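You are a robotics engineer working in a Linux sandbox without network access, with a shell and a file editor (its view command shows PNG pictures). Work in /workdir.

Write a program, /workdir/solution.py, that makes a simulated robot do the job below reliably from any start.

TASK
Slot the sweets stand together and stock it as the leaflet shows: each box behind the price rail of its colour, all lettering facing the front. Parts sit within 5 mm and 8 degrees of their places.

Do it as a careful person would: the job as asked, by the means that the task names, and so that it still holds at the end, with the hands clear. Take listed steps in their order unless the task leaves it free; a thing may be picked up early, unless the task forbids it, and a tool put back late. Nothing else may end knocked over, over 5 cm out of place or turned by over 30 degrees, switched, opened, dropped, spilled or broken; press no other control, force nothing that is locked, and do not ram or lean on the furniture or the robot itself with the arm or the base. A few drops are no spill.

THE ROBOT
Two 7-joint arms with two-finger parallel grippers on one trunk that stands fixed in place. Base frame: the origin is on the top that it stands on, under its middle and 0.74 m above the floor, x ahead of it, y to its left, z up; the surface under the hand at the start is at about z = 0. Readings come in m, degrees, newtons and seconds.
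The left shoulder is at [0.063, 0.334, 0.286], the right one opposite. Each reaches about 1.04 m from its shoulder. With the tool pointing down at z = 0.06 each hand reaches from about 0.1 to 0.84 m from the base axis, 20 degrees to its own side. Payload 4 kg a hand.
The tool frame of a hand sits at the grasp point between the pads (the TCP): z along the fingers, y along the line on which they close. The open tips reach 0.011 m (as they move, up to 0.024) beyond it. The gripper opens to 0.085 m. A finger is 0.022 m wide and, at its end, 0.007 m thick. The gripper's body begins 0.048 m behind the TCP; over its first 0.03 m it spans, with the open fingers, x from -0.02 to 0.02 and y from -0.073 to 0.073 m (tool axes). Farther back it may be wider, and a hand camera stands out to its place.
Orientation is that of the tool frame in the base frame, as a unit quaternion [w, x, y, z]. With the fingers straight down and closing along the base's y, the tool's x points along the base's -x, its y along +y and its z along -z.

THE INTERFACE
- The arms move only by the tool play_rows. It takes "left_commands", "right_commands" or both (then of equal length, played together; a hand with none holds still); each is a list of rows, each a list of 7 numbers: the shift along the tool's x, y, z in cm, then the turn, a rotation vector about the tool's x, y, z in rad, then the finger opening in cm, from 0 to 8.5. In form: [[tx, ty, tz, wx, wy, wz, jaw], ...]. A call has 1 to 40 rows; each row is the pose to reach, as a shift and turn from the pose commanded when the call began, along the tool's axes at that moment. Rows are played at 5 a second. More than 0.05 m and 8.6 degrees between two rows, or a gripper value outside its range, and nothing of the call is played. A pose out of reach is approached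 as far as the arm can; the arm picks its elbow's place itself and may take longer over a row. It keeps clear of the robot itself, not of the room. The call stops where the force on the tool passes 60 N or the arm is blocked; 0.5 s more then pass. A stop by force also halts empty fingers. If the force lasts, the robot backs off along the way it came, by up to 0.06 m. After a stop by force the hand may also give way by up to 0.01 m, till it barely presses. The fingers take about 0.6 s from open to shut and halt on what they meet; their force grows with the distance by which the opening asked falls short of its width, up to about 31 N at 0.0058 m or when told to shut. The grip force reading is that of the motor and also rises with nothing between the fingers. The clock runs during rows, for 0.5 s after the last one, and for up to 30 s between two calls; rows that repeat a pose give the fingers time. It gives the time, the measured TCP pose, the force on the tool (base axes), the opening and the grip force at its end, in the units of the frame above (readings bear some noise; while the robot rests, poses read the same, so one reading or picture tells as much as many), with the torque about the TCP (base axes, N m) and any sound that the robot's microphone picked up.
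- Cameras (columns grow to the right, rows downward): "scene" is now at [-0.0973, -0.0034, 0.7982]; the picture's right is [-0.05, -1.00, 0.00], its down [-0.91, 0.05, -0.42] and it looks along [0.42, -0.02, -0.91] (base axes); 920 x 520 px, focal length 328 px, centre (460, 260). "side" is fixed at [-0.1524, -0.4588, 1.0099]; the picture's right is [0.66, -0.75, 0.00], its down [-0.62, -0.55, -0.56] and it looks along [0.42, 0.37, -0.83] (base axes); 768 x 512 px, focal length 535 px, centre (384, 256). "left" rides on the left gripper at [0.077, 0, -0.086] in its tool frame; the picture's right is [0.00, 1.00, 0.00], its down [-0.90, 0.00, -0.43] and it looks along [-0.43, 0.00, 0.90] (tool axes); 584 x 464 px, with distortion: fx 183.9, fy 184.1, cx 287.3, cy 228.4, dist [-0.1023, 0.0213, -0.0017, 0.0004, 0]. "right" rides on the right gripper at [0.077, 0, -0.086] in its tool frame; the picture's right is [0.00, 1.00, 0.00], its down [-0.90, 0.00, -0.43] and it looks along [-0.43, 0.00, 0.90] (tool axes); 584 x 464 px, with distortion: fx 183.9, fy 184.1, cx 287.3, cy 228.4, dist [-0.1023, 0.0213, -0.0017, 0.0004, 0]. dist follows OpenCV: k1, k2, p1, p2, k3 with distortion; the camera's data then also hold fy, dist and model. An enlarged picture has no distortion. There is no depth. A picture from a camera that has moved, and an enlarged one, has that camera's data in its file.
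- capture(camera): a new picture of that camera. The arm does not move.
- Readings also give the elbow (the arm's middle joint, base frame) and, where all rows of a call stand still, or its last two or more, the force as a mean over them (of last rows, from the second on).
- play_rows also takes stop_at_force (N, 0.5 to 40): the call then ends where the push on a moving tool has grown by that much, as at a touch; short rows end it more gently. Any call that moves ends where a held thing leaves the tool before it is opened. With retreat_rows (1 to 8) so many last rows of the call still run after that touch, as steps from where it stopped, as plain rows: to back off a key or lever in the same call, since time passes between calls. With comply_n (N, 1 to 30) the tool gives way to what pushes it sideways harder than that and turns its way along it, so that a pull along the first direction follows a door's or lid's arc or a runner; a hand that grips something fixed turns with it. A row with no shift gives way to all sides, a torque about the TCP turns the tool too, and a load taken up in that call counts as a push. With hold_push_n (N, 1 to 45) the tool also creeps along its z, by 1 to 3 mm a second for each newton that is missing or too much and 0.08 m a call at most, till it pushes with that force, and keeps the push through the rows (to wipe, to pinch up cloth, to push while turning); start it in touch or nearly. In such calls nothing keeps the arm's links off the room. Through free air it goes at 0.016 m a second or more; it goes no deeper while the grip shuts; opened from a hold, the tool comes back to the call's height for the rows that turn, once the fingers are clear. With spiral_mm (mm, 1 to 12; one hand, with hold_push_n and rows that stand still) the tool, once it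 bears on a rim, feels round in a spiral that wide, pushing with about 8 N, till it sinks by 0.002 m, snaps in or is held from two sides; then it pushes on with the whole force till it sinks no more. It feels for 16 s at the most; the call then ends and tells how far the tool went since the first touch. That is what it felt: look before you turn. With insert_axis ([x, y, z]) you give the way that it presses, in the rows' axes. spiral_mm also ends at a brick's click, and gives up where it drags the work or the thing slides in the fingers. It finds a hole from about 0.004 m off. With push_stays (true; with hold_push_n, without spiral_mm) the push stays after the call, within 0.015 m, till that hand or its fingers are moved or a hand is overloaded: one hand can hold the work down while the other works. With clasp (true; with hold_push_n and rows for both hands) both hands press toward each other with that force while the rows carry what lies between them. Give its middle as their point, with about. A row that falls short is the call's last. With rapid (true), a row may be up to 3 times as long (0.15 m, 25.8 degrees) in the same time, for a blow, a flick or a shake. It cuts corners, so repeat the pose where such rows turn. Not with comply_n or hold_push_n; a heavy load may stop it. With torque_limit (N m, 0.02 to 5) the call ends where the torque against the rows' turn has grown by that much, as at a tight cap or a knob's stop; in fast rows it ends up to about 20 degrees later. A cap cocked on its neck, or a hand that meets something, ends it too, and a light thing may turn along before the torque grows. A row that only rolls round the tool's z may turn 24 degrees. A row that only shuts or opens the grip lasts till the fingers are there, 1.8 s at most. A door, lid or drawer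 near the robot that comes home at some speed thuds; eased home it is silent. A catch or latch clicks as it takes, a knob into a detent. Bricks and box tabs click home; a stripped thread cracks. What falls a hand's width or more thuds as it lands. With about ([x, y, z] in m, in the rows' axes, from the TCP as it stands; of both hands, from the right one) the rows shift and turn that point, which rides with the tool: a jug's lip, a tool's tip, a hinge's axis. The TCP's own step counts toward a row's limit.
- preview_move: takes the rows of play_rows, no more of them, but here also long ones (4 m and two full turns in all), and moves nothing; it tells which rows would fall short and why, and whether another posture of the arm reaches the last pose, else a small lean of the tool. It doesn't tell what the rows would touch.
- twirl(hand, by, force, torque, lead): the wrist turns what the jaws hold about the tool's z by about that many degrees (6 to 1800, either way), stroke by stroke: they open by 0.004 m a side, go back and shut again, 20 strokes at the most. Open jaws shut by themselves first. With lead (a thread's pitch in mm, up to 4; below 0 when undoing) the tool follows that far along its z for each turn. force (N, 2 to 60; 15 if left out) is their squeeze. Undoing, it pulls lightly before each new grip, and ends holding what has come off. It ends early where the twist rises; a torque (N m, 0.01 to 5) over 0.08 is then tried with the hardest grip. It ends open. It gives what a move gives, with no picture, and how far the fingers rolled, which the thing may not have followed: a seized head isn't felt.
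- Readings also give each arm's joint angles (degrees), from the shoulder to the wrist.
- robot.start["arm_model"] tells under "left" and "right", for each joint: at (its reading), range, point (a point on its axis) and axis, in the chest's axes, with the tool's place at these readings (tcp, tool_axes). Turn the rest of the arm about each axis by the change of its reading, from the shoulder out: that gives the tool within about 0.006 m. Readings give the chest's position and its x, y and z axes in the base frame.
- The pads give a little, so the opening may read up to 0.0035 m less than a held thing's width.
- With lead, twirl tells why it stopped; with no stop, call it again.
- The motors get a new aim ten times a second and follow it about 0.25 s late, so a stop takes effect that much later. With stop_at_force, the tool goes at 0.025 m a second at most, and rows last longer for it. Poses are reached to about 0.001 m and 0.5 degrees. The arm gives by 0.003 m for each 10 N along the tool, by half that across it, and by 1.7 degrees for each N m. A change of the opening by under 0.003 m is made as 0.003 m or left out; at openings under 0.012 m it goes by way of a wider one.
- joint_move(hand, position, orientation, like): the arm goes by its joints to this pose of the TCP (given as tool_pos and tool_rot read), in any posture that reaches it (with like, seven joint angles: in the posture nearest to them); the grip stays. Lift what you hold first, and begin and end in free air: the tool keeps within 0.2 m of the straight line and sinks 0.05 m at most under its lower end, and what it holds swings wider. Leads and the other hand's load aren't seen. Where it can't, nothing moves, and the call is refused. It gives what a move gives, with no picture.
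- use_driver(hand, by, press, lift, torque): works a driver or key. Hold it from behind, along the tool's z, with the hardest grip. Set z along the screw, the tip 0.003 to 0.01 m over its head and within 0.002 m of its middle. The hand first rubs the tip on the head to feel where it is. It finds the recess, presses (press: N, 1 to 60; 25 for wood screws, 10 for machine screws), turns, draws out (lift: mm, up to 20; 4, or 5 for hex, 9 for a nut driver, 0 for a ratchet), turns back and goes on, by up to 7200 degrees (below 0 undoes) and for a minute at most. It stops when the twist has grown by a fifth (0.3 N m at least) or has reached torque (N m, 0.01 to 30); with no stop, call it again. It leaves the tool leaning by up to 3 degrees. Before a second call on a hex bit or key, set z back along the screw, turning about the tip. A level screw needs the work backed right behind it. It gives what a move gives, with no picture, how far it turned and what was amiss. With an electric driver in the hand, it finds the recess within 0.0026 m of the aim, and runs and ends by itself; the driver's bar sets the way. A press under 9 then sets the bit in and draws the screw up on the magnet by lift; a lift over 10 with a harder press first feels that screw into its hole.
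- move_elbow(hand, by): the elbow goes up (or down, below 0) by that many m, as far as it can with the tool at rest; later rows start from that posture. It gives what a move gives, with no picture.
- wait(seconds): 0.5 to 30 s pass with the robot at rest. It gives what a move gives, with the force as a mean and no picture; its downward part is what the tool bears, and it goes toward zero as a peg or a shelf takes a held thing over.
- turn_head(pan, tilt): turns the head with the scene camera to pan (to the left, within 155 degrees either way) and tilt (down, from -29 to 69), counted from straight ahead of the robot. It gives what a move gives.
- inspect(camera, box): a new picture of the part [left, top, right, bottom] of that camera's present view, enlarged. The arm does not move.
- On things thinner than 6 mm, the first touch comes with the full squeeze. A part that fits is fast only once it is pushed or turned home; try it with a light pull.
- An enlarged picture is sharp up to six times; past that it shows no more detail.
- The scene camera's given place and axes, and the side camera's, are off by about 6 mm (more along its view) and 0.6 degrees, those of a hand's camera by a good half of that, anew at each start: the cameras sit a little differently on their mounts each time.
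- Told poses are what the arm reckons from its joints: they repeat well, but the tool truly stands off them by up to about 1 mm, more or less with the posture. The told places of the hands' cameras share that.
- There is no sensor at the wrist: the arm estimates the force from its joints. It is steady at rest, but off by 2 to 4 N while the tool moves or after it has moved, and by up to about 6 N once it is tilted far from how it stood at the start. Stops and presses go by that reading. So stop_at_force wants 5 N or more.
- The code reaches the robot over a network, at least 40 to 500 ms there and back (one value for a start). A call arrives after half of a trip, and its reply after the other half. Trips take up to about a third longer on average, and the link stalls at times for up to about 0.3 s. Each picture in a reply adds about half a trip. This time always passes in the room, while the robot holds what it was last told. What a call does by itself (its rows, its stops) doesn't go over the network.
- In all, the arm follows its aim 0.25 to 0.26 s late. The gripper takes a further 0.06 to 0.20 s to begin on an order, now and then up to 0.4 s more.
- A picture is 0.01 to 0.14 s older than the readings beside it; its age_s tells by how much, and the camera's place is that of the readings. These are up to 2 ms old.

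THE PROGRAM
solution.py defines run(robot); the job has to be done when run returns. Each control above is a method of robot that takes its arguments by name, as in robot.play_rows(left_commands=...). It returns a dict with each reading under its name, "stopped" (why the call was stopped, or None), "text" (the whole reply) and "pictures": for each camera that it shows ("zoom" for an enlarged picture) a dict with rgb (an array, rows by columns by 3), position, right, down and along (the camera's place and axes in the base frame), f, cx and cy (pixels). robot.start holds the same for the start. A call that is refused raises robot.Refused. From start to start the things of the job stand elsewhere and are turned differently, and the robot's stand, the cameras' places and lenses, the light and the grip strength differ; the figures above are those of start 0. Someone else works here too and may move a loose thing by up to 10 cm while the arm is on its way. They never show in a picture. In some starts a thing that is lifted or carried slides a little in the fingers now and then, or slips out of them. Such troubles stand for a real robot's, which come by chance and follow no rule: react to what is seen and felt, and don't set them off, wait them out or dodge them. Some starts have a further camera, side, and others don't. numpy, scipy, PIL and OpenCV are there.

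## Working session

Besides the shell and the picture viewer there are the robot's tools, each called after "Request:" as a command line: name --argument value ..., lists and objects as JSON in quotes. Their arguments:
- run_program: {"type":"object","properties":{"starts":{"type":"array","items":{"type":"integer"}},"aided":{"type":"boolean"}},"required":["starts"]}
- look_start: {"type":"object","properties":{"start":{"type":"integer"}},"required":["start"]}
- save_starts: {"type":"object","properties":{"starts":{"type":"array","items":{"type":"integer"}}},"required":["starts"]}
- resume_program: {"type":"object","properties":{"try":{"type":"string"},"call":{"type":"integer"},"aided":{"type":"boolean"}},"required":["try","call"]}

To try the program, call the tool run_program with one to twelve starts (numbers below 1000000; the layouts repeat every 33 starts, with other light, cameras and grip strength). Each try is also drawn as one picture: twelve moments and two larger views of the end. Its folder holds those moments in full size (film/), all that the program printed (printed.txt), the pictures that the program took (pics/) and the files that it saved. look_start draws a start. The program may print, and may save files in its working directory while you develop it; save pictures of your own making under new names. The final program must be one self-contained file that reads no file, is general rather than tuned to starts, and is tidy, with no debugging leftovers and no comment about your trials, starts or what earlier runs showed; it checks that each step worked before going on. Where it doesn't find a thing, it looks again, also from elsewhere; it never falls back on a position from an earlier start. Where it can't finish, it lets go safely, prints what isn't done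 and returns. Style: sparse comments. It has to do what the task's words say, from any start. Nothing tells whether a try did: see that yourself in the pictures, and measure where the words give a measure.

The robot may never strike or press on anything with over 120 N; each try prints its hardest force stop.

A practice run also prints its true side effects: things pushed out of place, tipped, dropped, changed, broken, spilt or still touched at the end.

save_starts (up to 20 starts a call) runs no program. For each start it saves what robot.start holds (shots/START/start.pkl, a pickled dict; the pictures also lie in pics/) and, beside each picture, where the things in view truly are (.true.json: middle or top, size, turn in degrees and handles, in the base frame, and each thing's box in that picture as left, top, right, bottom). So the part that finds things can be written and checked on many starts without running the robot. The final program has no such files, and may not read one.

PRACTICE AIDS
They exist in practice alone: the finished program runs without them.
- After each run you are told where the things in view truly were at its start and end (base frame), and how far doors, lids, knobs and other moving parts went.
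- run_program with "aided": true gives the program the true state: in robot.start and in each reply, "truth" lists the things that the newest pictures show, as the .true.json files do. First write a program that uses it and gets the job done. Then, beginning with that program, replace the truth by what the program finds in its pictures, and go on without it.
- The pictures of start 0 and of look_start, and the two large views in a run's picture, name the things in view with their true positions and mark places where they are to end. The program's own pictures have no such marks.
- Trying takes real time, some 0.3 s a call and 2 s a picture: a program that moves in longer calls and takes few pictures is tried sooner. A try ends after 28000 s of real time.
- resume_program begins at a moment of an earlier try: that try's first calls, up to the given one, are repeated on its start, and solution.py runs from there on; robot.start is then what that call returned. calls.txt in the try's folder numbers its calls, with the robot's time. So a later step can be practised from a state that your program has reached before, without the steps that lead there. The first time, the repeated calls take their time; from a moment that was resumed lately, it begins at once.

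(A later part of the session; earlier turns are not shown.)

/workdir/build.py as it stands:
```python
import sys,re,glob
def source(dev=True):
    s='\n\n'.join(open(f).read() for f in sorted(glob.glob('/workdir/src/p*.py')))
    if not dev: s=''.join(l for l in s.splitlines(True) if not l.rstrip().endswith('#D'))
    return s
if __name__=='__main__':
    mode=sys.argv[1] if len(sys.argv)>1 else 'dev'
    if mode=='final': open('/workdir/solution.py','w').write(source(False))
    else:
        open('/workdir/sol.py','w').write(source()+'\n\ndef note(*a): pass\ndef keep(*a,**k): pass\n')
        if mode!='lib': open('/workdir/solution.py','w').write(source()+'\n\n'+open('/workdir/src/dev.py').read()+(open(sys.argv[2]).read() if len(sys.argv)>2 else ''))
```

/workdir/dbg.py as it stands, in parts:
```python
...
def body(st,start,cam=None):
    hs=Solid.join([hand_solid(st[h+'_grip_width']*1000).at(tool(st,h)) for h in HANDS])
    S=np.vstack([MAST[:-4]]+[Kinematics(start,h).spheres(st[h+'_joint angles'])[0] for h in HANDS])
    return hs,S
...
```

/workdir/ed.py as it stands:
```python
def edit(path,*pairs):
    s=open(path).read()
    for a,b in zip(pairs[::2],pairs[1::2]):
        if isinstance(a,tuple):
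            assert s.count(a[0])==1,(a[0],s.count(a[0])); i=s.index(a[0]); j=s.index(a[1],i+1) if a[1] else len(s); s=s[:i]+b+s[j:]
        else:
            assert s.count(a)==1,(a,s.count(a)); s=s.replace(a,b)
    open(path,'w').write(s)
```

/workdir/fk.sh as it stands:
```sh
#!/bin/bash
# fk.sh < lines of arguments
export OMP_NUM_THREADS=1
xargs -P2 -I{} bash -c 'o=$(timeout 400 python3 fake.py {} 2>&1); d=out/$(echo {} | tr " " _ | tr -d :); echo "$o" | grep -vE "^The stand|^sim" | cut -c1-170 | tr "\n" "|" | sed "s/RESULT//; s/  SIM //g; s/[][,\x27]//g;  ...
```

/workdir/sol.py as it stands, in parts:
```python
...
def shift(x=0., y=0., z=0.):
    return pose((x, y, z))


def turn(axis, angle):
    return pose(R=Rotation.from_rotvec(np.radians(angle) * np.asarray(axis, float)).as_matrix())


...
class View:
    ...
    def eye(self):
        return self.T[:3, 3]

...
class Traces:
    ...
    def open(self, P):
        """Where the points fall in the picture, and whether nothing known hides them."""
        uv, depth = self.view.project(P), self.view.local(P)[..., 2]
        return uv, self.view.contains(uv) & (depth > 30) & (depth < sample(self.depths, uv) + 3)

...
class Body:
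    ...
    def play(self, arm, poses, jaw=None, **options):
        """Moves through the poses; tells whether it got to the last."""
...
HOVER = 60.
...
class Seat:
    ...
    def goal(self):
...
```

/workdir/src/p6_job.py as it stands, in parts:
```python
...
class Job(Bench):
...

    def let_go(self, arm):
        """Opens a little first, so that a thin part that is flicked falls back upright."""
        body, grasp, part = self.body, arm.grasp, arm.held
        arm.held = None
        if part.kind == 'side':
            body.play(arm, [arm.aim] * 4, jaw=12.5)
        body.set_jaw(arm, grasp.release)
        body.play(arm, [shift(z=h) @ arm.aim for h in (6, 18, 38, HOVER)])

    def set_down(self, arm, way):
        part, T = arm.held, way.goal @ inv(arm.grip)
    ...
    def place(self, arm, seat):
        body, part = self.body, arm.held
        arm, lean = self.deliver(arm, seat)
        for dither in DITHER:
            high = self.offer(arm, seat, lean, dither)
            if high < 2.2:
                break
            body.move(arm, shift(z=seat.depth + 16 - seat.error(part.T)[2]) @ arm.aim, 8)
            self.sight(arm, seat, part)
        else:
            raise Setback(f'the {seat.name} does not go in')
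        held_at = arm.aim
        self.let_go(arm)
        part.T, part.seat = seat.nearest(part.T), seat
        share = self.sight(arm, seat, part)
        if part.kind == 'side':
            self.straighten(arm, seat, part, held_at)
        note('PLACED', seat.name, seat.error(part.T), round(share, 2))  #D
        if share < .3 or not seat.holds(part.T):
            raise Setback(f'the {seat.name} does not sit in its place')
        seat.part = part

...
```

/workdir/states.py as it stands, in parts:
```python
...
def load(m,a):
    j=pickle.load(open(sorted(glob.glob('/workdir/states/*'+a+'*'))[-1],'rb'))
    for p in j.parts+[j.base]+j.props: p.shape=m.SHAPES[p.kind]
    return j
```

Request:
run_program --starts '[99,100,101,102,103,104,105,106,107,108,109,110]' --aided true

```text
start 99: the program ran to its end; ended at 819 s after 408 calls; force stops 0; side effects: none; picture: runs/016_start99/film.png
truly, at the start (base frame, m): stepped side middle [0.318, -0.362, 0.106], turned -91.0 degrees; stepped side middle [0.362, -0.363, 0.106], turned -91.0 degrees; white shelf middle [0.218, 0.293, 0.018], turned -77.0 degrees; red price rail middle [0.186, -0.361, 0.023], turned -91.0 degrees; toffee box middle [0.196, -0.012, 0.028], turned -63.0 degrees; toffee box middle [0.111, -0.183, 0.028], turned 90.0 degrees; toffee box middle [0.093, 0.033, 0.028], turned -108.0 degrees; white shelf middle [0.305, 0.283, 0.018], turned 96.0 degrees; green price rail middle [0.23, -0.361, 0.023], turned -91.0 degrees; mint box middle [0.201, -0.134, 0.028], turned -83.0 degrees; mint box middle [0.197, 0.131, 0.028], turned -85.0 degrees; mint box middle [0.099, -0.104, 0.028], turned -110.0 degrees; white shelf middle [0.393, 0.333, 0.018], turned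 -77.0 degrees; blue price rail middle [0.142, -0.361, 0.023], turned -91.0 degrees; gum box middle [0.198, 0.056, 0.028], turned -89.0 degrees; gum box middle [0.108, -0.028, 0.028], turned -94.0 degrees
truly, at the end (base frame, m): stepped side middle [0.367, -0.138, 0.11], turned 0.0 degrees; stepped side middle [0.367, 0.058, 0.11], turned 0.0 degrees; white shelf middle [0.295, -0.039, 0.046], turned -90.0 degrees; red price rail middle [0.274, -0.039, 0.057], turned -90.0 degrees; toffee box middle [0.3, -0.039, 0.074], turned -89.0 degrees; toffee box middle [0.3, 0.023, 0.074], turned 90.0 degrees; toffee box middle [0.3, -0.101, 0.074], turned -90.0 degrees; white shelf middle [0.355, -0.039, 0.082], turned -90.0 degrees; green price rail middle [0.333, -0.039, 0.093], turned -90.0 degrees; mint box middle [0.359, -0.039, 0.11], turned -90.0 degrees; mint box middle [0.36, 0.023, 0.11], turned -89.0 degrees; mint box middle [0.361, -0.101, 0.11], turned -90.0 degrees; white shelf middle [0.415, -0.039, 0.118], turned -90.0 degrees; blue price rail middle [0.393, -0.04, 0.129], turned -90.0 degrees; gum box middle [0.419, 0.023, 0.146], turned -90.0 degrees; gum box middle [0.419, -0.039, 0.146], turned 90.0 degrees
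The stand is assembled and stocked.
sim 818 s, real 3173 s, cpu 55

start 100: the program ran to its end; ended at 747 s after 401 calls; force stops 0; side effects: none; picture: runs/016_start100/film.png
truly, at the start (base frame, m): stepped side middle [0.368, -0.53, 0.106], turned -86.0 degrees; stepped side middle [0.412, -0.527, 0.106], turned -86.0 degrees; white shelf middle [0.093, 0.171, 0.013], turned -18.0 degrees; red price rail middle [0.236, -0.539, 0.023], turned -86.0 degrees; toffee box middle [0.194, -0.159, 0.028], turned -93.0 degrees; toffee box middle [0.081, -0.207, 0.028], turned -51.0 degrees; toffee box middle [0.189, 0.0, 0.028], turned -102.0 degrees; white shelf middle [0.28, 0.115, 0.018], turned -90.0 degrees; green price rail middle [0.28, -0.536, 0.023], turned -86.0 degrees; mint box middle [0.177, -0.337, 0.028], turned -73.0 degrees; mint box middle [0.122, -0.06, 0.028], turned -100.0 degrees; mint box middle [0.147, -0.273, 0.028], turned 66.0 degrees; white shelf middle [0.37, 0.115, 0.018], turned -90.0 degrees; blue price rail middle [0.193, -0.542, 0.023], turned -86.0 degrees; gum box middle [0.21, -0.071, 0.028], turned -96.0 degrees; gum box middle [0.141, -0.178, 0.028], turned -96.0 degrees
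truly, at the end (base frame, m): stepped side middle [0.367, -0.288, 0.11], turned 0.0 degrees; stepped side middle [0.367, -0.092, 0.11], turned 0.0 degrees; white shelf middle [0.415, -0.19, 0.118], turned -90.0 degrees; red price rail middle [0.273, -0.19, 0.057], turned -90.0 degrees; toffee box middle [0.299, -0.128, 0.074], turned -90.0 degrees; toffee box middle [0.3, -0.252, 0.074], turned -90.0 degrees; toffee box middle [0.299, -0.191, 0.074], turned -90.0 degrees; white shelf middle [0.354, -0.191, 0.082], turned -90.0 degrees; green price rail middle [0.333, -0.191, 0.093], turned -90.0 degrees; mint box middle [0.358, -0.19, 0.11], turned 90.0 degrees; mint box middle [0.359, -0.129, 0.11], turned -90.0 degrees; mint box middle [0.359, -0.253, 0.11], turned -90.0 degrees; white shelf middle [0.295, -0.19, 0.046], turned -90.0 degrees; blue price rail middle [0.392, -0.19, 0.129], turned -90.0 degrees; gum box middle [0.42, -0.252, 0.146], turned -90.0 degrees; gum box middle [0.419, -0.191, 0.146], turned -90.0 degrees
The stand is assembled and stocked.
sim 747 s, real 3028 s, cpu 49

start 101: the program ran to its end; ended at 720 s after 415 calls; force stops 0; side effects: none; picture: runs/016_start101/film.png
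truly, at the start (base frame, m): stepped side middle [0.395, -0.47, 0.106], turned -69.0 degrees; stepped side middle [0.436, -0.454, 0.106], turned -69.0 degrees; white shelf middle [0.127, 0.172, 0.009], turned 16.0 degrees; red price rail middle [0.272, -0.516, 0.023], turned -69.0 degrees; toffee box middle [0.26, -0.104, 0.028], turned -93.0 degrees; toffee box middle [0.161, -0.277, 0.028], turned -59.0 degrees; toffee box middle [0.115, -0.066, 0.028], turned -124.0 degrees; white shelf middle [0.329, 0.181, 0.018], turned -102.0 degrees; green price rail middle [0.313, -0.501, 0.023], turned -69.0 degrees; mint box middle [0.272, -0.285, 0.028], turned -90.0 degrees; mint box middle [0.205, 0.024, 0.028], turned 112.0 degrees; mint box middle [0.221, -0.266, 0.028], turned -101.0 degrees; white shelf middle [0.467, 0.134, 0.013], turned -83.0 degrees; blue price rail middle [0.23, -0.532, 0.023], turned -69.0 degrees; gum box middle [0.271, 0.024, 0.028], turned -83.0 degrees; gum box middle [0.177, -0.176, 0.028], turned -101.0 degrees
truly, at the end (base frame, m): stepped side middle [0.417, -0.238, 0.11], turned 0.0 degrees; stepped side middle [0.418, -0.042, 0.11], turned 0.0 degrees; white shelf middle [0.466, -0.14, 0.118], turned -90.0 degrees; red price rail middle [0.325, -0.139, 0.057], turned -90.0 degrees; toffee box middle [0.351, -0.078, 0.074], turned -90.0 degrees; toffee box middle [0.351, -0.202, 0.074], turned 90.0 degrees; toffee box middle [0.351, -0.14, 0.074], turned -90.0 degrees; white shelf middle [0.346, -0.14, 0.046], turned -90.0 degrees; green price rail middle [0.384, -0.141, 0.093], turned -90.0 degrees; mint box middle [0.41, -0.079, 0.11], turned -90.0 degrees; mint box middle [0.41, -0.202, 0.11], turned 90.0 degrees;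 mint box middle [0.411, -0.141, 0.11], turned -90.0 degrees; white shelf middle [0.405, -0.14, 0.082], turned -90.0 degrees; blue price rail middle [0.443, -0.14, 0.129], turned -90.0 degrees; gum box middle [0.471, -0.078, 0.146], turned -91.0 degrees; gum box middle [0.47, -0.203, 0.146], turned -90.0 degrees
The stand is assembled and stocked.
sim 720 s, real 2899 s, cpu 55

start 102: the program ran to its end; ended at 777 s after 411 calls; force stops 0; side effects: none; picture: runs/016_start102/film.png
truly, at the start (base frame, m): stepped side middle [0.408, -0.561, 0.106], turned -68.0 degrees; stepped side middle [0.449, -0.545, 0.106], turned -68.0 degrees; white shelf middle [0.177, 0.052, 0.013], turned -64.0 degrees; red price rail middle [0.285, -0.61, 0.023], turned -68.0 degrees; toffee box middle [0.26, -0.204, 0.028], turned -93.0 degrees; toffee box middle [0.181, -0.383, 0.028], turned -82.0 degrees; toffee box middle [0.121, -0.155, 0.028], turned -109.0 degrees; white shelf middle [0.321, 0.043, 0.018], turned -84.0 degrees; green price rail middle [0.326, -0.593, 0.023], turned -68.0 degrees; mint box middle [0.266, -0.368, 0.028], turned -102.0 degrees; mint box middle [0.177, -0.099, 0.028], turned -96.0 degrees; mint box middle [0.172, -0.289, 0.028], turned -109.0 degrees; white shelf middle [0.416, 0.087, 0.018], turned -67.0 degrees; blue price rail middle [0.244, -0.626, 0.023], turned -68.0 degrees; gum box middle [0.249, -0.138, 0.028], turned -82.0 degrees; gum box middle [0.18, -0.18, 0.028], turned 166.0 degrees
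truly, at the end (base frame, m): stepped side middle [0.418, -0.338, 0.11], turned 0.0 degrees; stepped side middle [0.418, -0.142, 0.11], turned 0.0 degrees; white shelf middle [0.466, -0.24, 0.118], turned -90.0 degrees; red price rail middle [0.325, -0.24, 0.057], turned -90.0 degrees; toffee box middle [0.351, -0.178, 0.074], turned -90.0 degrees; toffee box middle [0.351, -0.302, 0.074], turned -90.0 degrees; toffee box middle [0.351, -0.241, 0.074], turned -90.0 degrees; white shelf middle [0.406, -0.24, 0.082], turned -90.0 degrees; green price rail middle [0.385, -0.24, 0.093], turned -90.0 degrees; mint box middle [0.41, -0.239, 0.11], turned -90.0 degrees; mint box middle [0.41, -0.178, 0.11], turned -90.0 degrees; mint box middle [0.411, -0.302, 0.11], turned 90.0 degrees; white shelf middle [0.346, -0.24, 0.046], turned -90.0 degrees; blue price rail middle [0.444, -0.24, 0.129], turned -90.0 degrees; gum box middle [0.471, -0.24, 0.146], turned -90.0 degrees; gum box middle [0.472, -0.303, 0.146], turned -90.0 degrees
The stand is assembled and stocked.
sim 777 s, real 3050 s, cpu 54

start 103: the program ran to its end; ended at 690 s after 425 calls; force stops 0; side effects: none; picture: runs/016_start103/film.png
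truly, at the start (base frame, m): stepped side middle [0.422, -0.174, 0.106], turned -79.0 degrees; stepped side middle [0.465, -0.166, 0.106], turned -79.0 degrees; white shelf middle [0.149, 0.502, 0.009], turned -177.0 degrees; red price rail middle [0.292, -0.198, 0.023], turned -79.0 degrees; toffee box middle [0.267, 0.188, 0.028], turned -98.0 degrees; toffee box middle [0.16, 0.005, 0.028], turned -81.0 degrees; toffee box middle [0.234, 0.333, 0.028], turned 82.0 degrees; white shelf middle [0.334, 0.495, 0.018], turned -91.0 degrees; green price rail middle [0.335, -0.19, 0.023], turned -79.0 degrees; mint box middle [0.266, 0.039, 0.028], turned -98.0 degrees; mint box middle [0.179, 0.242, 0.028], turned -79.0 degrees; mint box middle [0.186, 0.091, 0.028], turned -52.0 degrees; white shelf middle [0.445, 0.458, 0.018], turned -110.0 degrees; blue price rail middle [0.249, -0.206, 0.023], turned -79.0 degrees; gum box middle [0.284, 0.336, 0.028], turned -96.0 degrees; gum box middle [0.161, 0.168, 0.028], turned -89.0 degrees
truly, at the end (base frame, m): stepped side middle [0.417, 0.062, 0.11], turned 0.0 degrees; stepped side middle [0.417, 0.258, 0.11], turned 0.0 degrees; white shelf middle [0.466, 0.161, 0.118], turned -90.0 degrees; red price rail middle [0.325, 0.159, 0.057], turned -90.0 degrees; toffee box middle [0.351, 0.222, 0.074], turned -90.0 degrees; toffee box middle [0.351, 0.098, 0.074], turned -90.0 degrees; toffee box middle [0.351, 0.16, 0.074], turned 90.0 degrees; white shelf middle [0.405, 0.161, 0.082], turned -90.0 degrees; green price rail middle [0.383, 0.16, 0.093], turned -90.0 degrees; mint box middle [0.41, 0.16, 0.11], turned -90.0 degrees; mint box middle [0.41, 0.099, 0.11], turned 90.0 degrees; mint box middle [0.41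, 0.223, 0.11], turned -90.0 degrees; white shelf middle [0.346, 0.159, 0.046], turned -90.0 degrees; blue price rail middle [0.443, 0.16, 0.129], turned -90.0 degrees; gum box middle [0.471, 0.099, 0.146], turned -90.0 degrees; gum box middle [0.471, 0.223, 0.146], turned -90.0 degrees
The stand is assembled and stocked.
sim 690 s, real 2722 s, cpu 55

start 104: the program ran to its end; ended at 805 s after 438 calls; force stops 0; side effects: none; picture: runs/016_start104/film.png
truly, at the start (base frame, m): stepped side middle [0.319, -0.581, 0.106], turned -99.0 degrees; stepped side middle [0.362, -0.588, 0.106], turned -99.0 degrees; white shelf middle [0.131, 0.144, 0.016], turned 77.0 degrees; red price rail middle [0.189, -0.561, 0.023], turned -99.0 degrees; toffee box middle [0.247, -0.199, 0.028], turned -96.0 degrees; toffee box middle [0.196, -0.389, 0.028], turned -98.0 degrees; toffee box middle [0.113, -0.181, 0.028], turned -61.0 degrees; white shelf middle [0.231, 0.053, 0.018], turned -89.0 degrees; green price rail middle [0.232, -0.568, 0.023], turned -99.0 degrees; mint box middle [0.257, -0.383, 0.028], turned -96.0 degrees; mint box middle [0.311, -0.062, 0.028], turned -104.0 degrees; mint box middle [0.2, -0.305, 0.028], turned -73.0 degrees; white shelf middle [0.442, 0.048, 0.006], turned 87.0 degrees; blue price rail middle [0.145, -0.554, 0.023], turned -99.0 degrees; gum box middle [0.207, -0.127, 0.028], turned -88.0 degrees; gum box middle [0.17, -0.213, 0.028], turned -93.0 degrees
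truly, at the end (base frame, m): stepped side middle [0.417, -0.338, 0.11], turned 0.0 degrees; stepped side middle [0.417, -0.142, 0.11], turned 0.0 degrees; white shelf middle [0.405, -0.24, 0.082], turned -90.0 degrees; red price rail middle [0.324, -0.24, 0.057], turned -90.0 degrees; toffee box middle [0.35, -0.179, 0.074], turned -89.0 degrees; toffee box middle [0.351, -0.303, 0.074], turned -89.0 degrees; toffee box middle [0.351, -0.24, 0.074], turned -89.0 degrees; white shelf middle [0.346, -0.24, 0.046], turned -90.0 degrees; green price rail middle [0.384, -0.24, 0.093], turned -90.0 degrees; mint box middle [0.41, -0.302, 0.11], turned -89.0 degrees; mint box middle [0.41, -0.178, 0.11], turned -90.0 degrees; mint box middle [0.41, -0.241, 0.11], turned 90.0 degrees; white shelf middle [0.466, -0.24, 0.118], turned -90.0 degrees; blue price rail middle [0.443, -0.24, 0.129], turned -90.0 degrees; gum box middle [0.471, -0.178, 0.146], turned -90.0 degrees; gum box middle [0.471, -0.241, 0.146], turned -90.0 degrees
The stand is assembled and stocked.
sim 805 s, real 3163 s, cpu 61

start 105: the program ran to its end; ended at 720 s after 423 calls; force stops 0; side effects: none; picture: runs/016_start105/film.png
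truly, at the start (base frame, m): stepped side middle [0.349, -0.577, 0.106], turned -108.0 degrees; stepped side middle [0.39, -0.59, 0.106], turned -108.0 degrees; white shelf middle [0.119, 0.141, 0.009], turned -177.0 degrees; red price rail middle [0.223, -0.537, 0.023], turned -108.0 degrees; toffee box middle [0.198, -0.154, 0.028], turned -114.0 degrees; toffee box middle [0.153, -0.323, 0.028], turned -70.0 degrees; toffee box middle [0.128, 0.006, 0.028], turned -80.0 degrees; white shelf middle [0.306, 0.148, 0.018], turned -77.0 degrees; green price rail middle [0.265, -0.55, 0.023], turned -108.0 degrees; mint box middle [0.243, -0.359, 0.028], turned -75.0 degrees; mint box middle [0.105, -0.1, 0.028], turned -99.0 degrees; mint box middle [0.094, -0.181, 0.028], turned -91.0 degrees; white shelf middle [0.412, 0.155, 0.018], turned -89.0 degrees; blue price rail middle [0.181, -0.523, 0.023], turned -108.0 degrees; gum box middle [0.169, -0.079, 0.028], turned -85.0 degrees; gum box middle [0.16, -0.231, 0.028], turned -101.0 degrees
truly, at the end (base frame, m): stepped side middle [0.367, -0.288, 0.11], turned 0.0 degrees; stepped side middle [0.368, -0.092, 0.11], turned 0.0 degrees; white shelf middle [0.415, -0.19, 0.118], turned -90.0 degrees; red price rail middle [0.274, -0.189, 0.057], turned -90.0 degrees; toffee box middle [0.301, -0.127, 0.074], turned -90.0 degrees; toffee box middle [0.301, -0.252, 0.074], turned 90.0 degrees; toffee box middle [0.301, -0.189, 0.074], turned -90.0 degrees; white shelf middle [0.355, -0.19, 0.082], turned -90.0 degrees; green price rail middle [0.334, -0.189, 0.093], turned -90.0 degrees; mint box middle [0.359, -0.252, 0.11], turned -90.0 degrees; mint box middle [0.36, -0.19, 0.11], turned -90.0 degrees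; mint box middle [0.36, -0.128, 0.11], turned -90.0 degrees; white shelf middle [0.296, -0.189, 0.046], turned -90.0 degrees; blue price rail middle [0.393, -0.189, 0.129], turned -90.0 degrees; gum box middle [0.421, -0.129, 0.146], turned -90.0 degrees; gum box middle [0.42, -0.253, 0.146], turned 89.0 degrees
The stand is assembled and stocked.
sim 720 s, real 2906 s, cpu 57

start 106: the program ran to its end; ended at 863 s after 436 calls; force stops 0; side effects: none; picture: runs/016_start106/film.png
truly, at the start (base frame, m): stepped side middle [0.456, -0.251, 0.106], turned -94.0 degrees; stepped side middle [0.5, -0.253, 0.106], turned -94.0 degrees; white shelf middle [0.218, 0.369, 0.018], turned -70.0 degrees; red price rail middle [0.324, -0.243, 0.023], turned -94.0 degrees; toffee box middle [0.251, 0.08, 0.028], turned -4.0 degrees; toffee box middle [0.178, -0.157, 0.028], turned -46.0 degrees; toffee box middle [0.167, 0.21, 0.028], turned -68.0 degrees; white shelf middle [0.336, 0.445, 0.017], turned 93.0 degrees; green price rail middle [0.368, -0.245, 0.023], turned -94.0 degrees; mint box middle [0.242, -0.067, 0.028], turned -1.0 degrees; mint box middle [0.197, 0.125, 0.028], turned -101.0 degrees; mint box middle [0.192, -0.009, 0.028], turned -78.0 degrees; white shelf middle [0.441, 0.335, 0.018], turned -76.0 degrees; blue price rail middle [0.28, -0.24, 0.023], turned -94.0 degrees; gum box middle [0.264, 0.187, 0.028], turned -71.0 degrees; gum box middle [0.142, 0.08, 0.028], turned -81.0 degrees
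truly, at the end (base frame, m): stepped side middle [0.417, 0.158, 0.11], turned 0.0 degrees; stepped side middle [0.417, -0.038, 0.11], turned 0.0 degrees; white shelf middle [0.345, 0.06, 0.046], turned -90.0 degrees; red price rail middle [0.324, 0.059, 0.057], turned -90.0 degrees; toffee box middle [0.35, -0.002, 0.074], turned 90.0 degrees; toffee box middle [0.35, 0.122, 0.074], turned -90.0 degrees; toffee box middle [0.35, 0.06, 0.074], turned -90.0 degrees; white shelf middle [0.465, 0.06, 0.118], turned -90.0 degrees; green price rail middle [0.384, 0.06, 0.093], turned -90.0 degrees; mint box middle [0.41, -0.002, 0.11], turned -90.0 degrees; mint box middle [0.411, 0.122, 0.11], turned -90.0 degrees; mint box middle [0.41, 0.061, 0.11], turned -90.0 degrees; white shelf middle [0.405, 0.061, 0.082], turned -90.0 degrees; blue price rail middle [0.443, 0.06, 0.129], turned -90.0 degrees; gum box middle [0.47, 0.061, 0.146], turned -90.0 degrees; gum box middle [0.47, -0.001, 0.146], turned -90.0 degrees
The stand is assembled and stocked.
sim 862 s, real 3313 s, cpu 58

start 107: the program ran to its end; ended at 815 s after 418 calls; force stops 0; side effects: none; picture: runs/016_start107/film.png
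truly, at the start (base frame, m): stepped side middle [0.443, -0.504, 0.106], turned -95.0 degrees; stepped side middle [0.487, -0.507, 0.106], turned -95.0 degrees; white shelf middle [0.139, 0.202, 0.012], turned -169.0 degrees; red price rail middle [0.312, -0.493, 0.023], turned -95.0 degrees; toffee box middle [0.248, -0.095, 0.028], turned -99.0 degrees; toffee box middle [0.142, -0.266, 0.028], turned -89.0 degrees; toffee box middle [0.2, 0.043, 0.028], turned -75.0 degrees; white shelf middle [0.322, 0.182, 0.018], turned -90.0 degrees; green price rail middle [0.356, -0.497, 0.023], turned -95.0 degrees; mint box middle [0.333, -0.316, 0.028], turned -102.0 degrees; mint box middle [0.159, -0.034, 0.028], turned -69.0 degrees; mint box middle [0.243, -0.263, 0.028], turned -61.0 degrees; white shelf middle [0.415, 0.239, 0.018], turned 97.0 degrees; blue price rail middle [0.268, -0.489, 0.023], turned -95.0 degrees; gum box middle [0.252, -0.031, 0.028], turned -99.0 degrees; gum box middle [0.153, -0.142, 0.028], turned -65.0 degrees
truly, at the end (base frame, m): stepped side middle [0.417, -0.238, 0.11], turned 0.0 degrees; stepped side middle [0.417, -0.042, 0.11], turned 0.0 degrees; white shelf middle [0.465, -0.14, 0.118], turned -90.0 degrees; red price rail middle [0.324, -0.14, 0.057], turned -90.0 degrees; toffee box middle [0.35, -0.079, 0.074], turned -90.0 degrees; toffee box middle [0.351, -0.203, 0.074], turned 90.0 degrees; toffee box middle [0.35, -0.14, 0.074], turned -90.0 degrees; white shelf middle [0.346, -0.14, 0.046], turned -90.0 degrees; green price rail middle [0.383, -0.14, 0.093], turned -90.0 degrees; mint box middle [0.409, -0.202, 0.11], turned -90.0 degrees; mint box middle [0.409, -0.141, 0.11], turned -90.0 degrees; mint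 box middle [0.409, -0.078, 0.11], turned 90.0 degrees; white shelf middle [0.405, -0.14, 0.082], turned -90.0 degrees; blue price rail middle [0.443, -0.14, 0.129], turned -90.0 degrees; gum box middle [0.47, -0.079, 0.146], turned -90.0 degrees; gum box middle [0.47, -0.203, 0.146], turned -89.0 degrees
The stand is assembled and stocked.
sim 815 s, real 3194 s, cpu 56

start 108: the program ran to its end; ended at 727 s after 409 calls; force stops 0; side effects: none; picture: runs/016_start108/film.png
truly, at the start (base frame, m): stepped side middle [0.405, -0.16, 0.106], turned -88.0 degrees; stepped side middle [0.449, -0.159, 0.106], turned -88.0 degrees; white shelf middle [0.079, 0.494, 0.009], turned 168.0 degrees; red price rail middle [0.273, -0.164, 0.023], turned -88.0 degrees; toffee box middle [0.258, 0.198, 0.028], turned -7.0 degrees; toffee box middle [0.115, 0.107, 0.028], turned -55.0 degrees; toffee box middle [0.107, 0.214, 0.028], turned -102.0 degrees; white shelf middle [0.272, 0.465, 0.018], turned -98.0 degrees; green price rail middle [0.317, -0.162, 0.023], turned -88.0 degrees; mint box middle [0.254, 0.043, 0.028], turned -152.0 degrees; mint box middle [0.173, 0.24, 0.028], turned -90.0 degrees; mint box middle [0.185, 0.005, 0.028], turned -74.0 degrees; white shelf middle [0.361, 0.452, 0.018], turned -98.0 degrees; blue price rail middle [0.229, -0.165, 0.023], turned -88.0 degrees; gum box middle [0.233, 0.297, 0.028], turned -43.0 degrees; gum box middle [0.173, 0.143, 0.028], turned -96.0 degrees
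truly, at the end (base frame, m): stepped side middle [0.417, 0.062, 0.11], turned 0.0 degrees; stepped side middle [0.417, 0.258, 0.11], turned 0.0 degrees; white shelf middle [0.466, 0.16, 0.118], turned -90.0 degrees; red price rail middle [0.324, 0.159, 0.057], turned -90.0 degrees; toffee box middle [0.35, 0.159, 0.074], turned 90.0 degrees; toffee box middle [0.35, 0.222, 0.074], turned -90.0 degrees; toffee box middle [0.351, 0.098, 0.074], turned 90.0 degrees; white shelf middle [0.405, 0.16, 0.082], turned -90.0 degrees; green price rail middle [0.384, 0.16, 0.093], turned -90.0 degrees; mint box middle [0.41, 0.16, 0.11], turned -90.0 degrees; mint box middle [0.41, 0.098, 0.11], turned 90.0 degrees; mint box middle [0.41, 0.222, 0.11], turned -90.0 degrees; white shelf middle [0.346, 0.159, 0.046], turned -90.0 degrees; blue price rail middle [0.443, 0.16, 0.129], turned -90.0 degrees; gum box middle [0.47, 0.223, 0.146], turned -90.0 degrees; gum box middle [0.471, 0.16, 0.146], turned -90.0 degrees
The stand is assembled and stocked.
sim 727 s, real 2913 s, cpu 54

start 109: the program ran to its end; ended at 925 s after 510 calls; force stops 0; side effects: none; picture: runs/016_start109/film.png
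truly, at the start (base frame, m): stepped side middle [0.402, -0.385, 0.106], turned -84.0 degrees; stepped side middle [0.446, -0.38, 0.106], turned -84.0 degrees; white shelf middle [0.047, 0.156, 0.006], turned -159.0 degrees; red price rail middle [0.271, -0.4, 0.023], turned -84.0 degrees; toffee box middle [0.255, 0.002, 0.028], turned -90.0 degrees; toffee box middle [0.144, -0.186, 0.028], turned -99.0 degrees; toffee box middle [0.135, 0.033, 0.028], turned -77.0 degrees; white shelf middle [0.325, 0.277, 0.018], turned -100.0 degrees; green price rail middle [0.315, -0.395, 0.023], turned -84.0 degrees; mint box middle [0.316, -0.199, 0.028], turned -108.0 degrees; mint box middle [0.197, 0.101, 0.028], turned -81.0 degrees; mint box middle [0.249, -0.163, 0.028], turned -114.0 degrees; white shelf middle [0.414, 0.261, 0.018], turned -100.0 degrees; blue price rail middle [0.227, -0.404, 0.023], turned -84.0 degrees; gum box middle [0.271, 0.088, 0.028], turned -97.0 degrees; gum box middle [0.193, -0.061, 0.028], turned -113.0 degrees
truly, at the end (base frame, m): stepped side middle [0.417, -0.138, 0.11], turned 0.0 degrees; stepped side middle [0.417, 0.058, 0.11], turned 0.0 degrees; white shelf middle [0.465, -0.039, 0.118], turned -90.0 degrees; red price rail middle [0.324, -0.04, 0.057], turned -90.0 degrees; toffee box middle [0.349, 0.022, 0.074], turned -90.0 degrees; toffee box middle [0.35, -0.04, 0.074], turned -90.0 degrees; toffee box middle [0.351, -0.102, 0.074], turned -90.0 degrees; white shelf middle [0.345, -0.04, 0.046], turned -90.0 degrees; green price rail middle [0.383, -0.039, 0.093], turned -90.0 degrees; mint box middle [0.41, -0.04, 0.11], turned -90.0 degrees; mint box middle [0.409, 0.023, 0.11], turned -91.0 degrees; mint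 box middle [0.408, -0.102, 0.11], turned -90.0 degrees; white shelf middle [0.404, -0.039, 0.082], turned -90.0 degrees; blue price rail middle [0.443, -0.04, 0.129], turned -90.0 degrees; gum box middle [0.47, -0.04, 0.146], turned -90.0 degrees; gum box middle [0.47, -0.101, 0.146], turned -91.0 degrees
The stand is assembled and stocked.
sim 925 s, real 3558 s, cpu 84

start 110: the program ran to its end; ended at 655 s after 404 calls; force stops 0; side effects: none; picture: runs/016_start110/film.png
truly, at the start (base frame, m): stepped side middle [0.368, -0.31, 0.106], turned -103.0 degrees; stepped side middle [0.41, -0.32, 0.106], turned -103.0 degrees; white shelf middle [0.208, 0.359, 0.018], turned -63.0 degrees; red price rail middle [0.239, -0.28, 0.023], turned -103.0 degrees; toffee box middle [0.253, 0.094, 0.028], turned 88.0 degrees; toffee box middle [0.105, 0.043, 0.028], turned -102.0 degrees; toffee box middle [0.11, 0.103, 0.028], turned -169.0 degrees; white shelf middle [0.331, 0.322, 0.018], turned -89.0 degrees; green price rail middle [0.282, -0.29, 0.023], turned -103.0 degrees; mint box middle [0.234, -0.088, 0.028], turned -109.0 degrees; mint box middle [0.198, 0.147, 0.028], turned -87.0 degrees; mint box middle [0.182, -0.032, 0.028], turned -94.0 degrees; white shelf middle [0.421, 0.324, 0.018], turned -89.0 degrees; blue price rail middle [0.196, -0.27, 0.023], turned -103.0 degrees; gum box middle [0.25, 0.151, 0.028], turned -93.0 degrees; gum box middle [0.193, 0.04, 0.028], turned -98.0 degrees
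truly, at the end (base frame, m): stepped side middle [0.417, -0.038, 0.11], turned 0.0 degrees; stepped side middle [0.417, 0.158, 0.11], turned 0.0 degrees; white shelf middle [0.466, 0.061, 0.118], turned -90.0 degrees; red price rail middle [0.323, 0.061, 0.057], turned -90.0 degrees; toffee box middle [0.35, 0.123, 0.074], turned 90.0 degrees; toffee box middle [0.349, -0.002, 0.074], turned -91.0 degrees; toffee box middle [0.35, 0.06, 0.074], turned -90.0 degrees; white shelf middle [0.345, 0.06, 0.046], turned -90.0 degrees; green price rail middle [0.384, 0.061, 0.093], turned -90.0 degrees; mint box middle [0.411, 0.06, 0.11], turned -90.0 degrees; mint box middle [0.41, 0.122, 0.11], turned -90.0 degrees; mint box middle [0.41, -0.002, 0.11], turned -91.0 degrees; white shelf middle [0.405, 0.06, 0.082], turned -90.0 degrees; blue price rail middle [0.443, 0.061, 0.129], turned -90.0 degrees; gum box middle [0.47, -0.001, 0.146], turned -90.0 degrees; gum box middle [0.471, 0.06, 0.146], turned -90.0 degrees
The stand is assembled and stocked.
sim 655 s, real 2596 s, cpu 54
```

```bash
cd /workdir; cat > t_tilt.py <<'EOF'
import pickle,sys,glob
for d in sys.argv[1:]:
    f=open(d+'/replies.pkl','rb'); last={}; hist={}
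    n=0
    while True:
        try: name,k,r=pickle.load(f)
        except EOFError: break
        n+=1
        t=r.get('truth')
        if t:
            things=t['things'] if isinstance(t,dict) else t
            last=things
            for x in things:
                if 'rail' in x['name']: hist.setdefault(x['name'][:5],[]).append((n,x.get('tilt'),x['centre'][2]))
    out=[]
    for k,v in hist.items():
        v=[a for a in v if a[2]>.05 and abs(a[2]-{'red p':.057,'green':.093,'blue ':.129}[k])<.002]
        s=[]
        for a in v:
            if not s or s[-1]!=a[1]: s.append(a[1])
        out.append('%s %s'%(k,s))
    print(d[-8:],out,[(x['name'],x['tilt']) for x in last if x.get('tilt') and 'rail' not in x['name']], len(last))
EOF
python3 t_tilt.py runs/016_*; grep -c SETBACK runs/016_*/log.txt
```

```text
start100 ['red p [1, 0]', 'green [0, 1, 0]', 'blue  [4, 6, 7]'] [] 16
start101 ['red p [0, 1, 0]', 'green [1, 0]', 'blue  [4, 7]'] [] 16
start102 ['red p [0, 1, 0]', 'green [0]', 'blue  [4, 6, 7]'] [] 16
start103 ['red p [0]', 'green [0]', 'blue  [4, 7]'] [] 16
start104 ['red p [0, 1, 0]', 'green [0, 1, 0]', 'blue  [4, 6, 7]'] [] 16
start105 ['red p [1, 0]', 'green [0]', 'blue  [4, 7]'] [] 16
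start106 ['red p [0, 1, 0]', 'green [0]', 'blue  [4]'] [] 16
start107 ['red p [1, 0, 1, 0]', 'green [1, 0]', 'blue  [4, 7]'] [] 16
start108 ['red p [0]', 'green [0]', 'blue  [4, 7]'] [] 16
start109 ['red p [0]', 'green [0, 1, 0]', 'blue  [4, 7]'] [] 16
start110 ['red p [0]', 'green [0]', 'blue  [4, 7]'] [] 16
_start99 ['red p [0]', 'green [0]', 'blue  [0]'] [] 16
runs/016_start100/log.txt:0
runs/016_start101/log.txt:1
runs/016_start102/log.txt:0
runs/016_start103/log.txt:1
runs/016_start104/log.txt:1
runs/016_start105/log.txt:1
runs/016_start106/log.txt:1
runs/016_start107/log.txt:1
runs/016_start108/log.txt:0
runs/016_start109/log.txt:4
runs/016_start110/log.txt:0
runs/016_start99/log.txt:0
```

```bash
cd /workdir; cat > t_tilt2.py <<'EOF'
import pickle,sys,glob
for d in sys.argv[1:]:
    f=open(d+'/replies.pkl','rb'); n=-1; s=[]
    while True:
        try: name,k,r=pickle.load(f)
        except EOFError: break
        n+=1
        t=r.get('truth')
        if t:
            things=t['things'] if isinstance(t,dict) else t
            for x in things:
                if 'blue price' in x['name'] and abs(x['centre'][2]-.129)<.003:
                    e=(x['tilt'],round(x['centre'][0]*1000),x['foot_top_z'])
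                    if not s or s[-1][1]!=e: s.append(((n,name,round(r.get('t',0),1),round(r.get('left_grip_width',0)*1000,1),round(r.get('right_grip_width',0)*1000,1)),e))
    print(d[-8:],s)
EOF
python3 t_tilt2.py runs/016_start10[0-6]; grep -h -B1 -A12 "plan blue rail" runs/016_start100/log.txt | cut -c1-220;  grep -h "plan blue rail" runs/016_*/log.txt | cut -c1-220; grep SETBACK runs/016_*/log.txt | cut -c1-200
```

```text
start100 [((180, 'play_rows', 362.5, 66.0, 4.0), (4, 393, [0.116, 0.142])), ((181, 'play_rows', 364.6, 66.0, 12.8), (6, 393, [0.116, 0.142])), ((201, 'play_rows', 395.7, 66.0, 4.0), (7, 393, [0.116, 0.142])), ((264, 'play_rows', 506.2, 39.6, 12.8), (7, 392, [0.116, 0.142]))]
start101 [((177, 'play_rows', 327.1, 85.3, 4.1), (4, 444, [0.116, 0.142])), ((178, 'play_rows', 328.2, 85.3, 12.9), (7, 443, [0.116, 0.142]))]
start102 [((174, 'play_rows', 363.9, 66.5, 4.0), (4, 444, [0.116, 0.142])), ((175, 'play_rows', 365.7, 66.5, 12.7), (6, 444, [0.116, 0.142])), ((194, 'play_rows', 395.9, 66.5, 4.0), (7, 444, [0.116, 0.142]))]
start103 [((184, 'play_rows', 331.7, 3.8, 22.4), (4, 444, [0.116, 0.142])), ((185, 'play_rows', 333.1, 12.8, 22.4), (7, 443, [0.116, 0.142]))]
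start104 [((210, 'play_rows', 424.8, 85.3, 4.1), (4, 444, [0.116, 0.142])), ((211, 'play_rows', 426.3, 85.3, 12.8), (6, 443, [0.116, 0.142])), ((230, 'play_rows', 455.6, 85.3, 4.1), (7, 443, [0.116, 0.142]))]
start105 [((179, 'play_rows', 318.7, 66.4, 4.1), (4, 393, [0.116, 0.142])), ((180, 'play_rows', 320.2, 66.4, 12.7), (7, 393, [0.116, 0.142]))]
start106 [((179, 'play_rows', 380.8, 4.0, 66.4), (4, 444, [0.116, 0.143])), ((180, 'play_rows', 382.2, 12.7, 66.4), (4, 443, [0.116, 0.142]))]
[163 329s 1234s] PLACED header [ 0.64  0.29 -0.41  0.08 -0.81  0.08] 0.95
[163 329s 1234s] plan blue rail right cost 16.2 at [ 192. -541.   10.    0.   -0.    3.] G [ 0. -6. 38.] [ 0.    0.26 -0.97] [ 0.  -1.  -0.3] 4 20 4 25 
[165 333s 1245s] route right 50 1 50 [-65.  23.   0. 126.  -7.  46. -15.] joints
[168 340s 1267s]   track blue rail [ 0.93 42.71] [-0.02  0.71  0.01 -0.03 -0.02 -0.05]
[168 340s 1267s]   track red rail [ 0.97 24.8 ] [-0.72 -1.27 -0.1   0.02  0.97 -0.12]
[168 340s 1267s] keep 46 pick None
[172 346s 1285s]   gripped 4.0 [-1.   0.6  1.6] [ 0.1  -0.26  0.22 -0.19 -0.07 -0.14]
[173 348s 1296s] route right 0 1 100 [ 10.   9.   0. 119. -19.  48. -87.] rows 14
[177 353s 1330s]   anchor [  0.95 581.52   0.94   0.03]
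[177 353s 1330s]   sight whole [ 0.71 -0.47 -0.33  0.05  0.    0.04] play [ 0.04  0.3  -0.09  0.01  0.07  0.16] leans [0.07 0.04] spare 0.0 error [-1.54  0.27 60.06  0.24 -3.78 -0.08]
[177 353s 1330s] keep 47 sight [  0.87  24.5    0.97 519.88]
[177 353s 1330s] keep 48 sight [  0.72  30.67   0.94 745.22]
[177 353s 1330s]   deliver [0.8 0.1 2.7 4. ]
[179 360s 1360s]     entered [-0.94  1.99  7.81  2.18 -4.11 -0.06] lag -0.2 [0.1 0.3 0.1]
[163 329s 1234s] plan blue rail right cost 16.2 at [ 192. -541.   10.    0.   -0.    3.] G [ 0. -6. 38.] [ 0.    0.26 -0.97] [ 0.  -1.  -0.3] 4 20 4 25 
[160 296s 1158s] plan blue rail right cost 13.5 at [ 231. -534.   10.    0.   -0.   20.] G [ 0. -6. 38.] [ 0.    0.26 -0.97] [ 0.  -1.  -0.3] 4 20 4 25 
[158 331s 1190s] plan blue rail right cost 10.1 at [ 244. -625.   10.    0.   -0.   21.] G [ 0.  0. 36.] [ 0.  0. -1.] [ 0. -1.  0.] 4 20 4 25 
[167 303s 1155s] plan blue rail left cost 8.7 at [ 249. -205.   10.    0.    0.   11.] G [ 0.  0. 36.] [ 0.  0. -1.] [ 0. -1.  0.] 4 20 4 25 
[193 394s 1435s] plan blue rail right cost 16.4 at [ 144. -557.   10.    0.    0.   -9.] G [ 0. -6. 38.] [ 0.    0.26 -0.97] [ 0.  -1.  -0.3] 4 20 4 25 
[162 290s 1157s] plan blue rail right cost 19.4 at [ 180. -526.   10.   -0.   -0.  -18.] G [ 0. -6. 38.] [ 0.    0.26 -0.97] [0.  1.  0.3] 4 20 4 25 
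[162 348s 1257s] plan blue rail left cost 7.9 at [ 279. -239.   10.    0.    0.   -4.] G [ 0.  0. 36.] [ 0.  0. -1.] [ 0. -1.  0.] 4 20 4 25 
[155 325s 1219s] plan blue rail right cost 16.7 at [ 267. -488.   10.    0.   -0.   -5.] G [ 0. -6. 38.] [ 0.    0.26 -0.97] [0.  1.  0.3] 4 20 4 25 
[182 346s 1302s] plan blue rail left cost 8.9 at [ 228. -165.   10.    0.    0.    2.] G [ 0.  0. 36.] [ 0.  0. -1.] [ 0. -1.  0.] 4 20 4 25 
[154 292s 1108s] plan blue rail left cost 15.2 at [ 227. -408.   10.    0.   -0.    6.] G [ 0.  6. 38.] [ 0.   -0.26 -0.97] [ 0.  -1.   0.3] 4 20 4 25 
[166 301s 1181s] plan blue rail left cost 8.5 at [ 196. -265.   10.    0.   -0.  -13.] G [ 0.  0. 36.] [ 0.  0. -1.] [0. 1. 0.] 4 20 4 25 
[162 359s 1294s] plan blue rail left cost 31.3 at [ 141. -364.   10.    0.    0.   -0.] G [ 0. 89. 35.] [ 0.   -0.71 -0.71] [ 0.  -0.7  0.7] 4 20 0 25 
runs/016_start101/log.txt:[252 449s 1774s] SETBACK a part is not where it was
runs/016_start103/log.txt:[256 433s 1666s] SETBACK the blue box slipped out of the right hand
runs/016_start104/log.txt:[109 236s 866s] SETBACK the white shelf slipped out of the right hand
runs/016_start105/log.txt:[384 628s 2523s] SETBACK the fingers did not get hold of the red box
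runs/016_start106/log.txt:[308 603s 2262s] SETBACK the green box slipped out of the right hand
runs/016_start107/log.txt:[284 541s 2051s] SETBACK the fingers did not get hold of the green box
runs/016_start109/log.txt:[184 341s 1273s] SETBACK the green rail slipped out of the left hand
runs/016_start109/log.txt:[249 477s 1757s] SETBACK a part is not where it was
runs/016_start109/log.txt:[316 591s 2179s] SETBACK the blue box slipped out of the left hand
runs/016_start109/log.txt:[379 718s 2697s] SETBACK the green box slipped out of the right hand
```

```bash
cd /workdir; cat sb.sh; for s in 105 107; do echo == $s; grep -n -B9 -A22 SETBACK runs/016_start$s/log.txt | grep -vE "keep|orient|route" | cut -c1-190 | head -34; done
```

```text
#!/bin/bash
# sb.sh dir from to [pattern] [width]
sed -n "$2,$3p" $1/log.txt | grep -E "${4:-TEST|SETBACK|drag|plan|PLACED|lost|missed|discover|free}" | grep -v keep | sed -E 's/array\(//g; s/\]\)/]/g; s/np.float64//g; s/ +/ /g; s/\[ /[/g; s/ [0-9]+s [0-9]+s\]/]/; s/\. / /g; s/\.\]/]/g; s/\.,/,/g' | cut -c1-${5:-130}
== 105
351-[372 606s 2445s]     pushed [ 0.21  0.13  0.13 -0.01 -0.05 -0.11] [-1.6  2.1  3.4]
352-[375 608s 2457s]   sight whole [-0.03  0.16  0.14  0.02 -0.05  0.02] play [-0.55 -0.06  1.09 -0.27 -0.02  0.26] leans [ 0.09 -0.19] spare 0.0 error [-0.5   0.    1.06 -0.27 -0.02  0.26]
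354-[375 608s 2457s] PLACED middle red box [-0.5   0.    1.06 -0.27 -0.02  0.26] 0.9
355-[375 608s 2457s] plan right red box left cost 16.6 at [ 153. -323.    1.   -0.   -0.   20.] G [ 6.  0. 50.] [-0.26  0.   -0.97] [ 1.   0.  -0.3] 40 54 0 25 
357-[378 621s 2501s]   track red box [ 0.99 53.22] [ 0.06 -0.56  0.12 -0.06  0.14 -0.48]
359-[382 626s 2517s]   missed True 37.3 [-0.07  0.36  0.37 -0.04 -0.21 -0.17]
360:[384 628s 2523s] SETBACK the fingers did not get hold of the red box
361-[384 628s 2523s]   lost red box [ 154. -323.   29.]
363-[387 633s 2541s]   anchor [  0.93 449.75   1.03   0.5 ]
366-[392 652s 2610s] prop carton [ 202.75 -361.91    0.     -0.      0.      3.47] 0.7 63
367-[392 652s 2610s] prop leaflet [ 57.79 357.7   -3.08  -1.74  24.88   7.24] 0.27 6
371-[392 652s 2610s]     free [ 153. -323.    1.   -0.    0.   20.] 0.00/0 gap 40.0 level []
372-[392 652s 2610s]   discover box red [ 153. -323.   29.] 0.0 0
== 107
274-[274 527s 2007s]   sight whole [-0.15 -0.56  0.23 -0.01 -0.03  0.08] play [-0.92 -0.12  0.66  0.11 -0.22 -0.31] leans [-0.54 -0.46] spare 0.0 error [-0.7  -0.26  0.68  0.12 -0.21 -0.23]
276-[274 527s 2007s] PLACED right blue box [-0.7  -0.26  0.68  0.12 -0.21 -0.23] 0.97
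277-[274 527s 2007s] plan left green box left cost 1.4 at [ 244. -265.   -0.   -0.    0.   29.] G [ 0.  0. 50.] [ 0.  0. -1.] [-1.  0.  0.] 40 54 0 25 
279-[278 532s 2025s]   track green box [ 0.99 53.73] [ 0.18  0.26 -0.35  0.07  0.04 -0.15]
280-[278 532s 2025s]   track red box [ 0.58 19.87] [8.57 1.96 0.22 0.07 0.01 0.14]
282-[282 538s 2043s]   missed True 36.5 [-0.11 -0.41  0.3   0.09 -0.21 -0.2 ]
283:[284 541s 2051s] SETBACK the fingers did not get hold of the green box
284-[284 541s 2051s]   lost green box [ 244. -264.   28.]
286-[287 546s 2073s]   anchor [  0.91 479.47   1.44   0.46]
289-[292 559s 2118s] prop carton [ 204.82 -359.56    0.     -0.      0.      3.29] 0.86 132
290-[292 559s 2118s] prop leaflet [106.98 337.59  -0.12  -1.89  24.19   8.22] 1.0 30
294-[292 559s 2119s]     free [ 244. -264.   -0.    0.    0.   29.] 0.00/0 gap 39.8 level []
295-[292 559s 2119s]   discover box green [ 244. -264.   28.] 0.0 0
```

```bash
cd /workdir; PYTHONPATH=/workdir python3 - <<'EOF'
from ed import edit
edit('src/p6_job.py',
'''    def let_go(self, arm):
''','''    def let_go(self, arm, nudge=np.eye(4)):
''',
'''        body.play(arm, [shift(z=h) @ arm.aim for h in (6, 18, 38, HOVER)])

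    def set_down''','''        body.play(arm, [shift(z=h) @ nudge @ arm.aim for h in (3, 6, 10, 20, 38, HOVER)])

    def set_down''',
'''        held_at = arm.aim
        self.let_go(arm)
''','''        # A rail goes in leaning where the header leaves the knuckles no room; a fingertip then sets it upright.
        held_at, knuckles = arm.aim, seat.goal() @ shift(z=105)
        self.let_go(arm, knuckles @ turn(Y, -3.4 * bool(lean)) @ inv(knuckles))
''')
EOF
grep -n "let_go" src/*.py; python3 build.py dev; printf '%s\n' "3 from:6 upto:9" "8 from:6 upto:9" | ./fk.sh
```

```text
src/p6_job.py:213:    def let_go(self, arm, nudge=np.eye(4)):
src/p6_job.py:227:        self.let_go(arm)
src/p6_job.py:445:            self.let_go(arm)
src/p6_job.py:483:        self.let_go(arm, knuckles @ turn(Y, -3.4 * bool(lean)) @ inv(knuckles))
 8 from:6 upto:9 seated 9 of 9 picks 3 calls 65| cpu 8 0sb 0ho 0as
 3 from:6 upto:9 seated 9 of 9 picks 3 calls 65| cpu 8 0sb 0ho 0as
```

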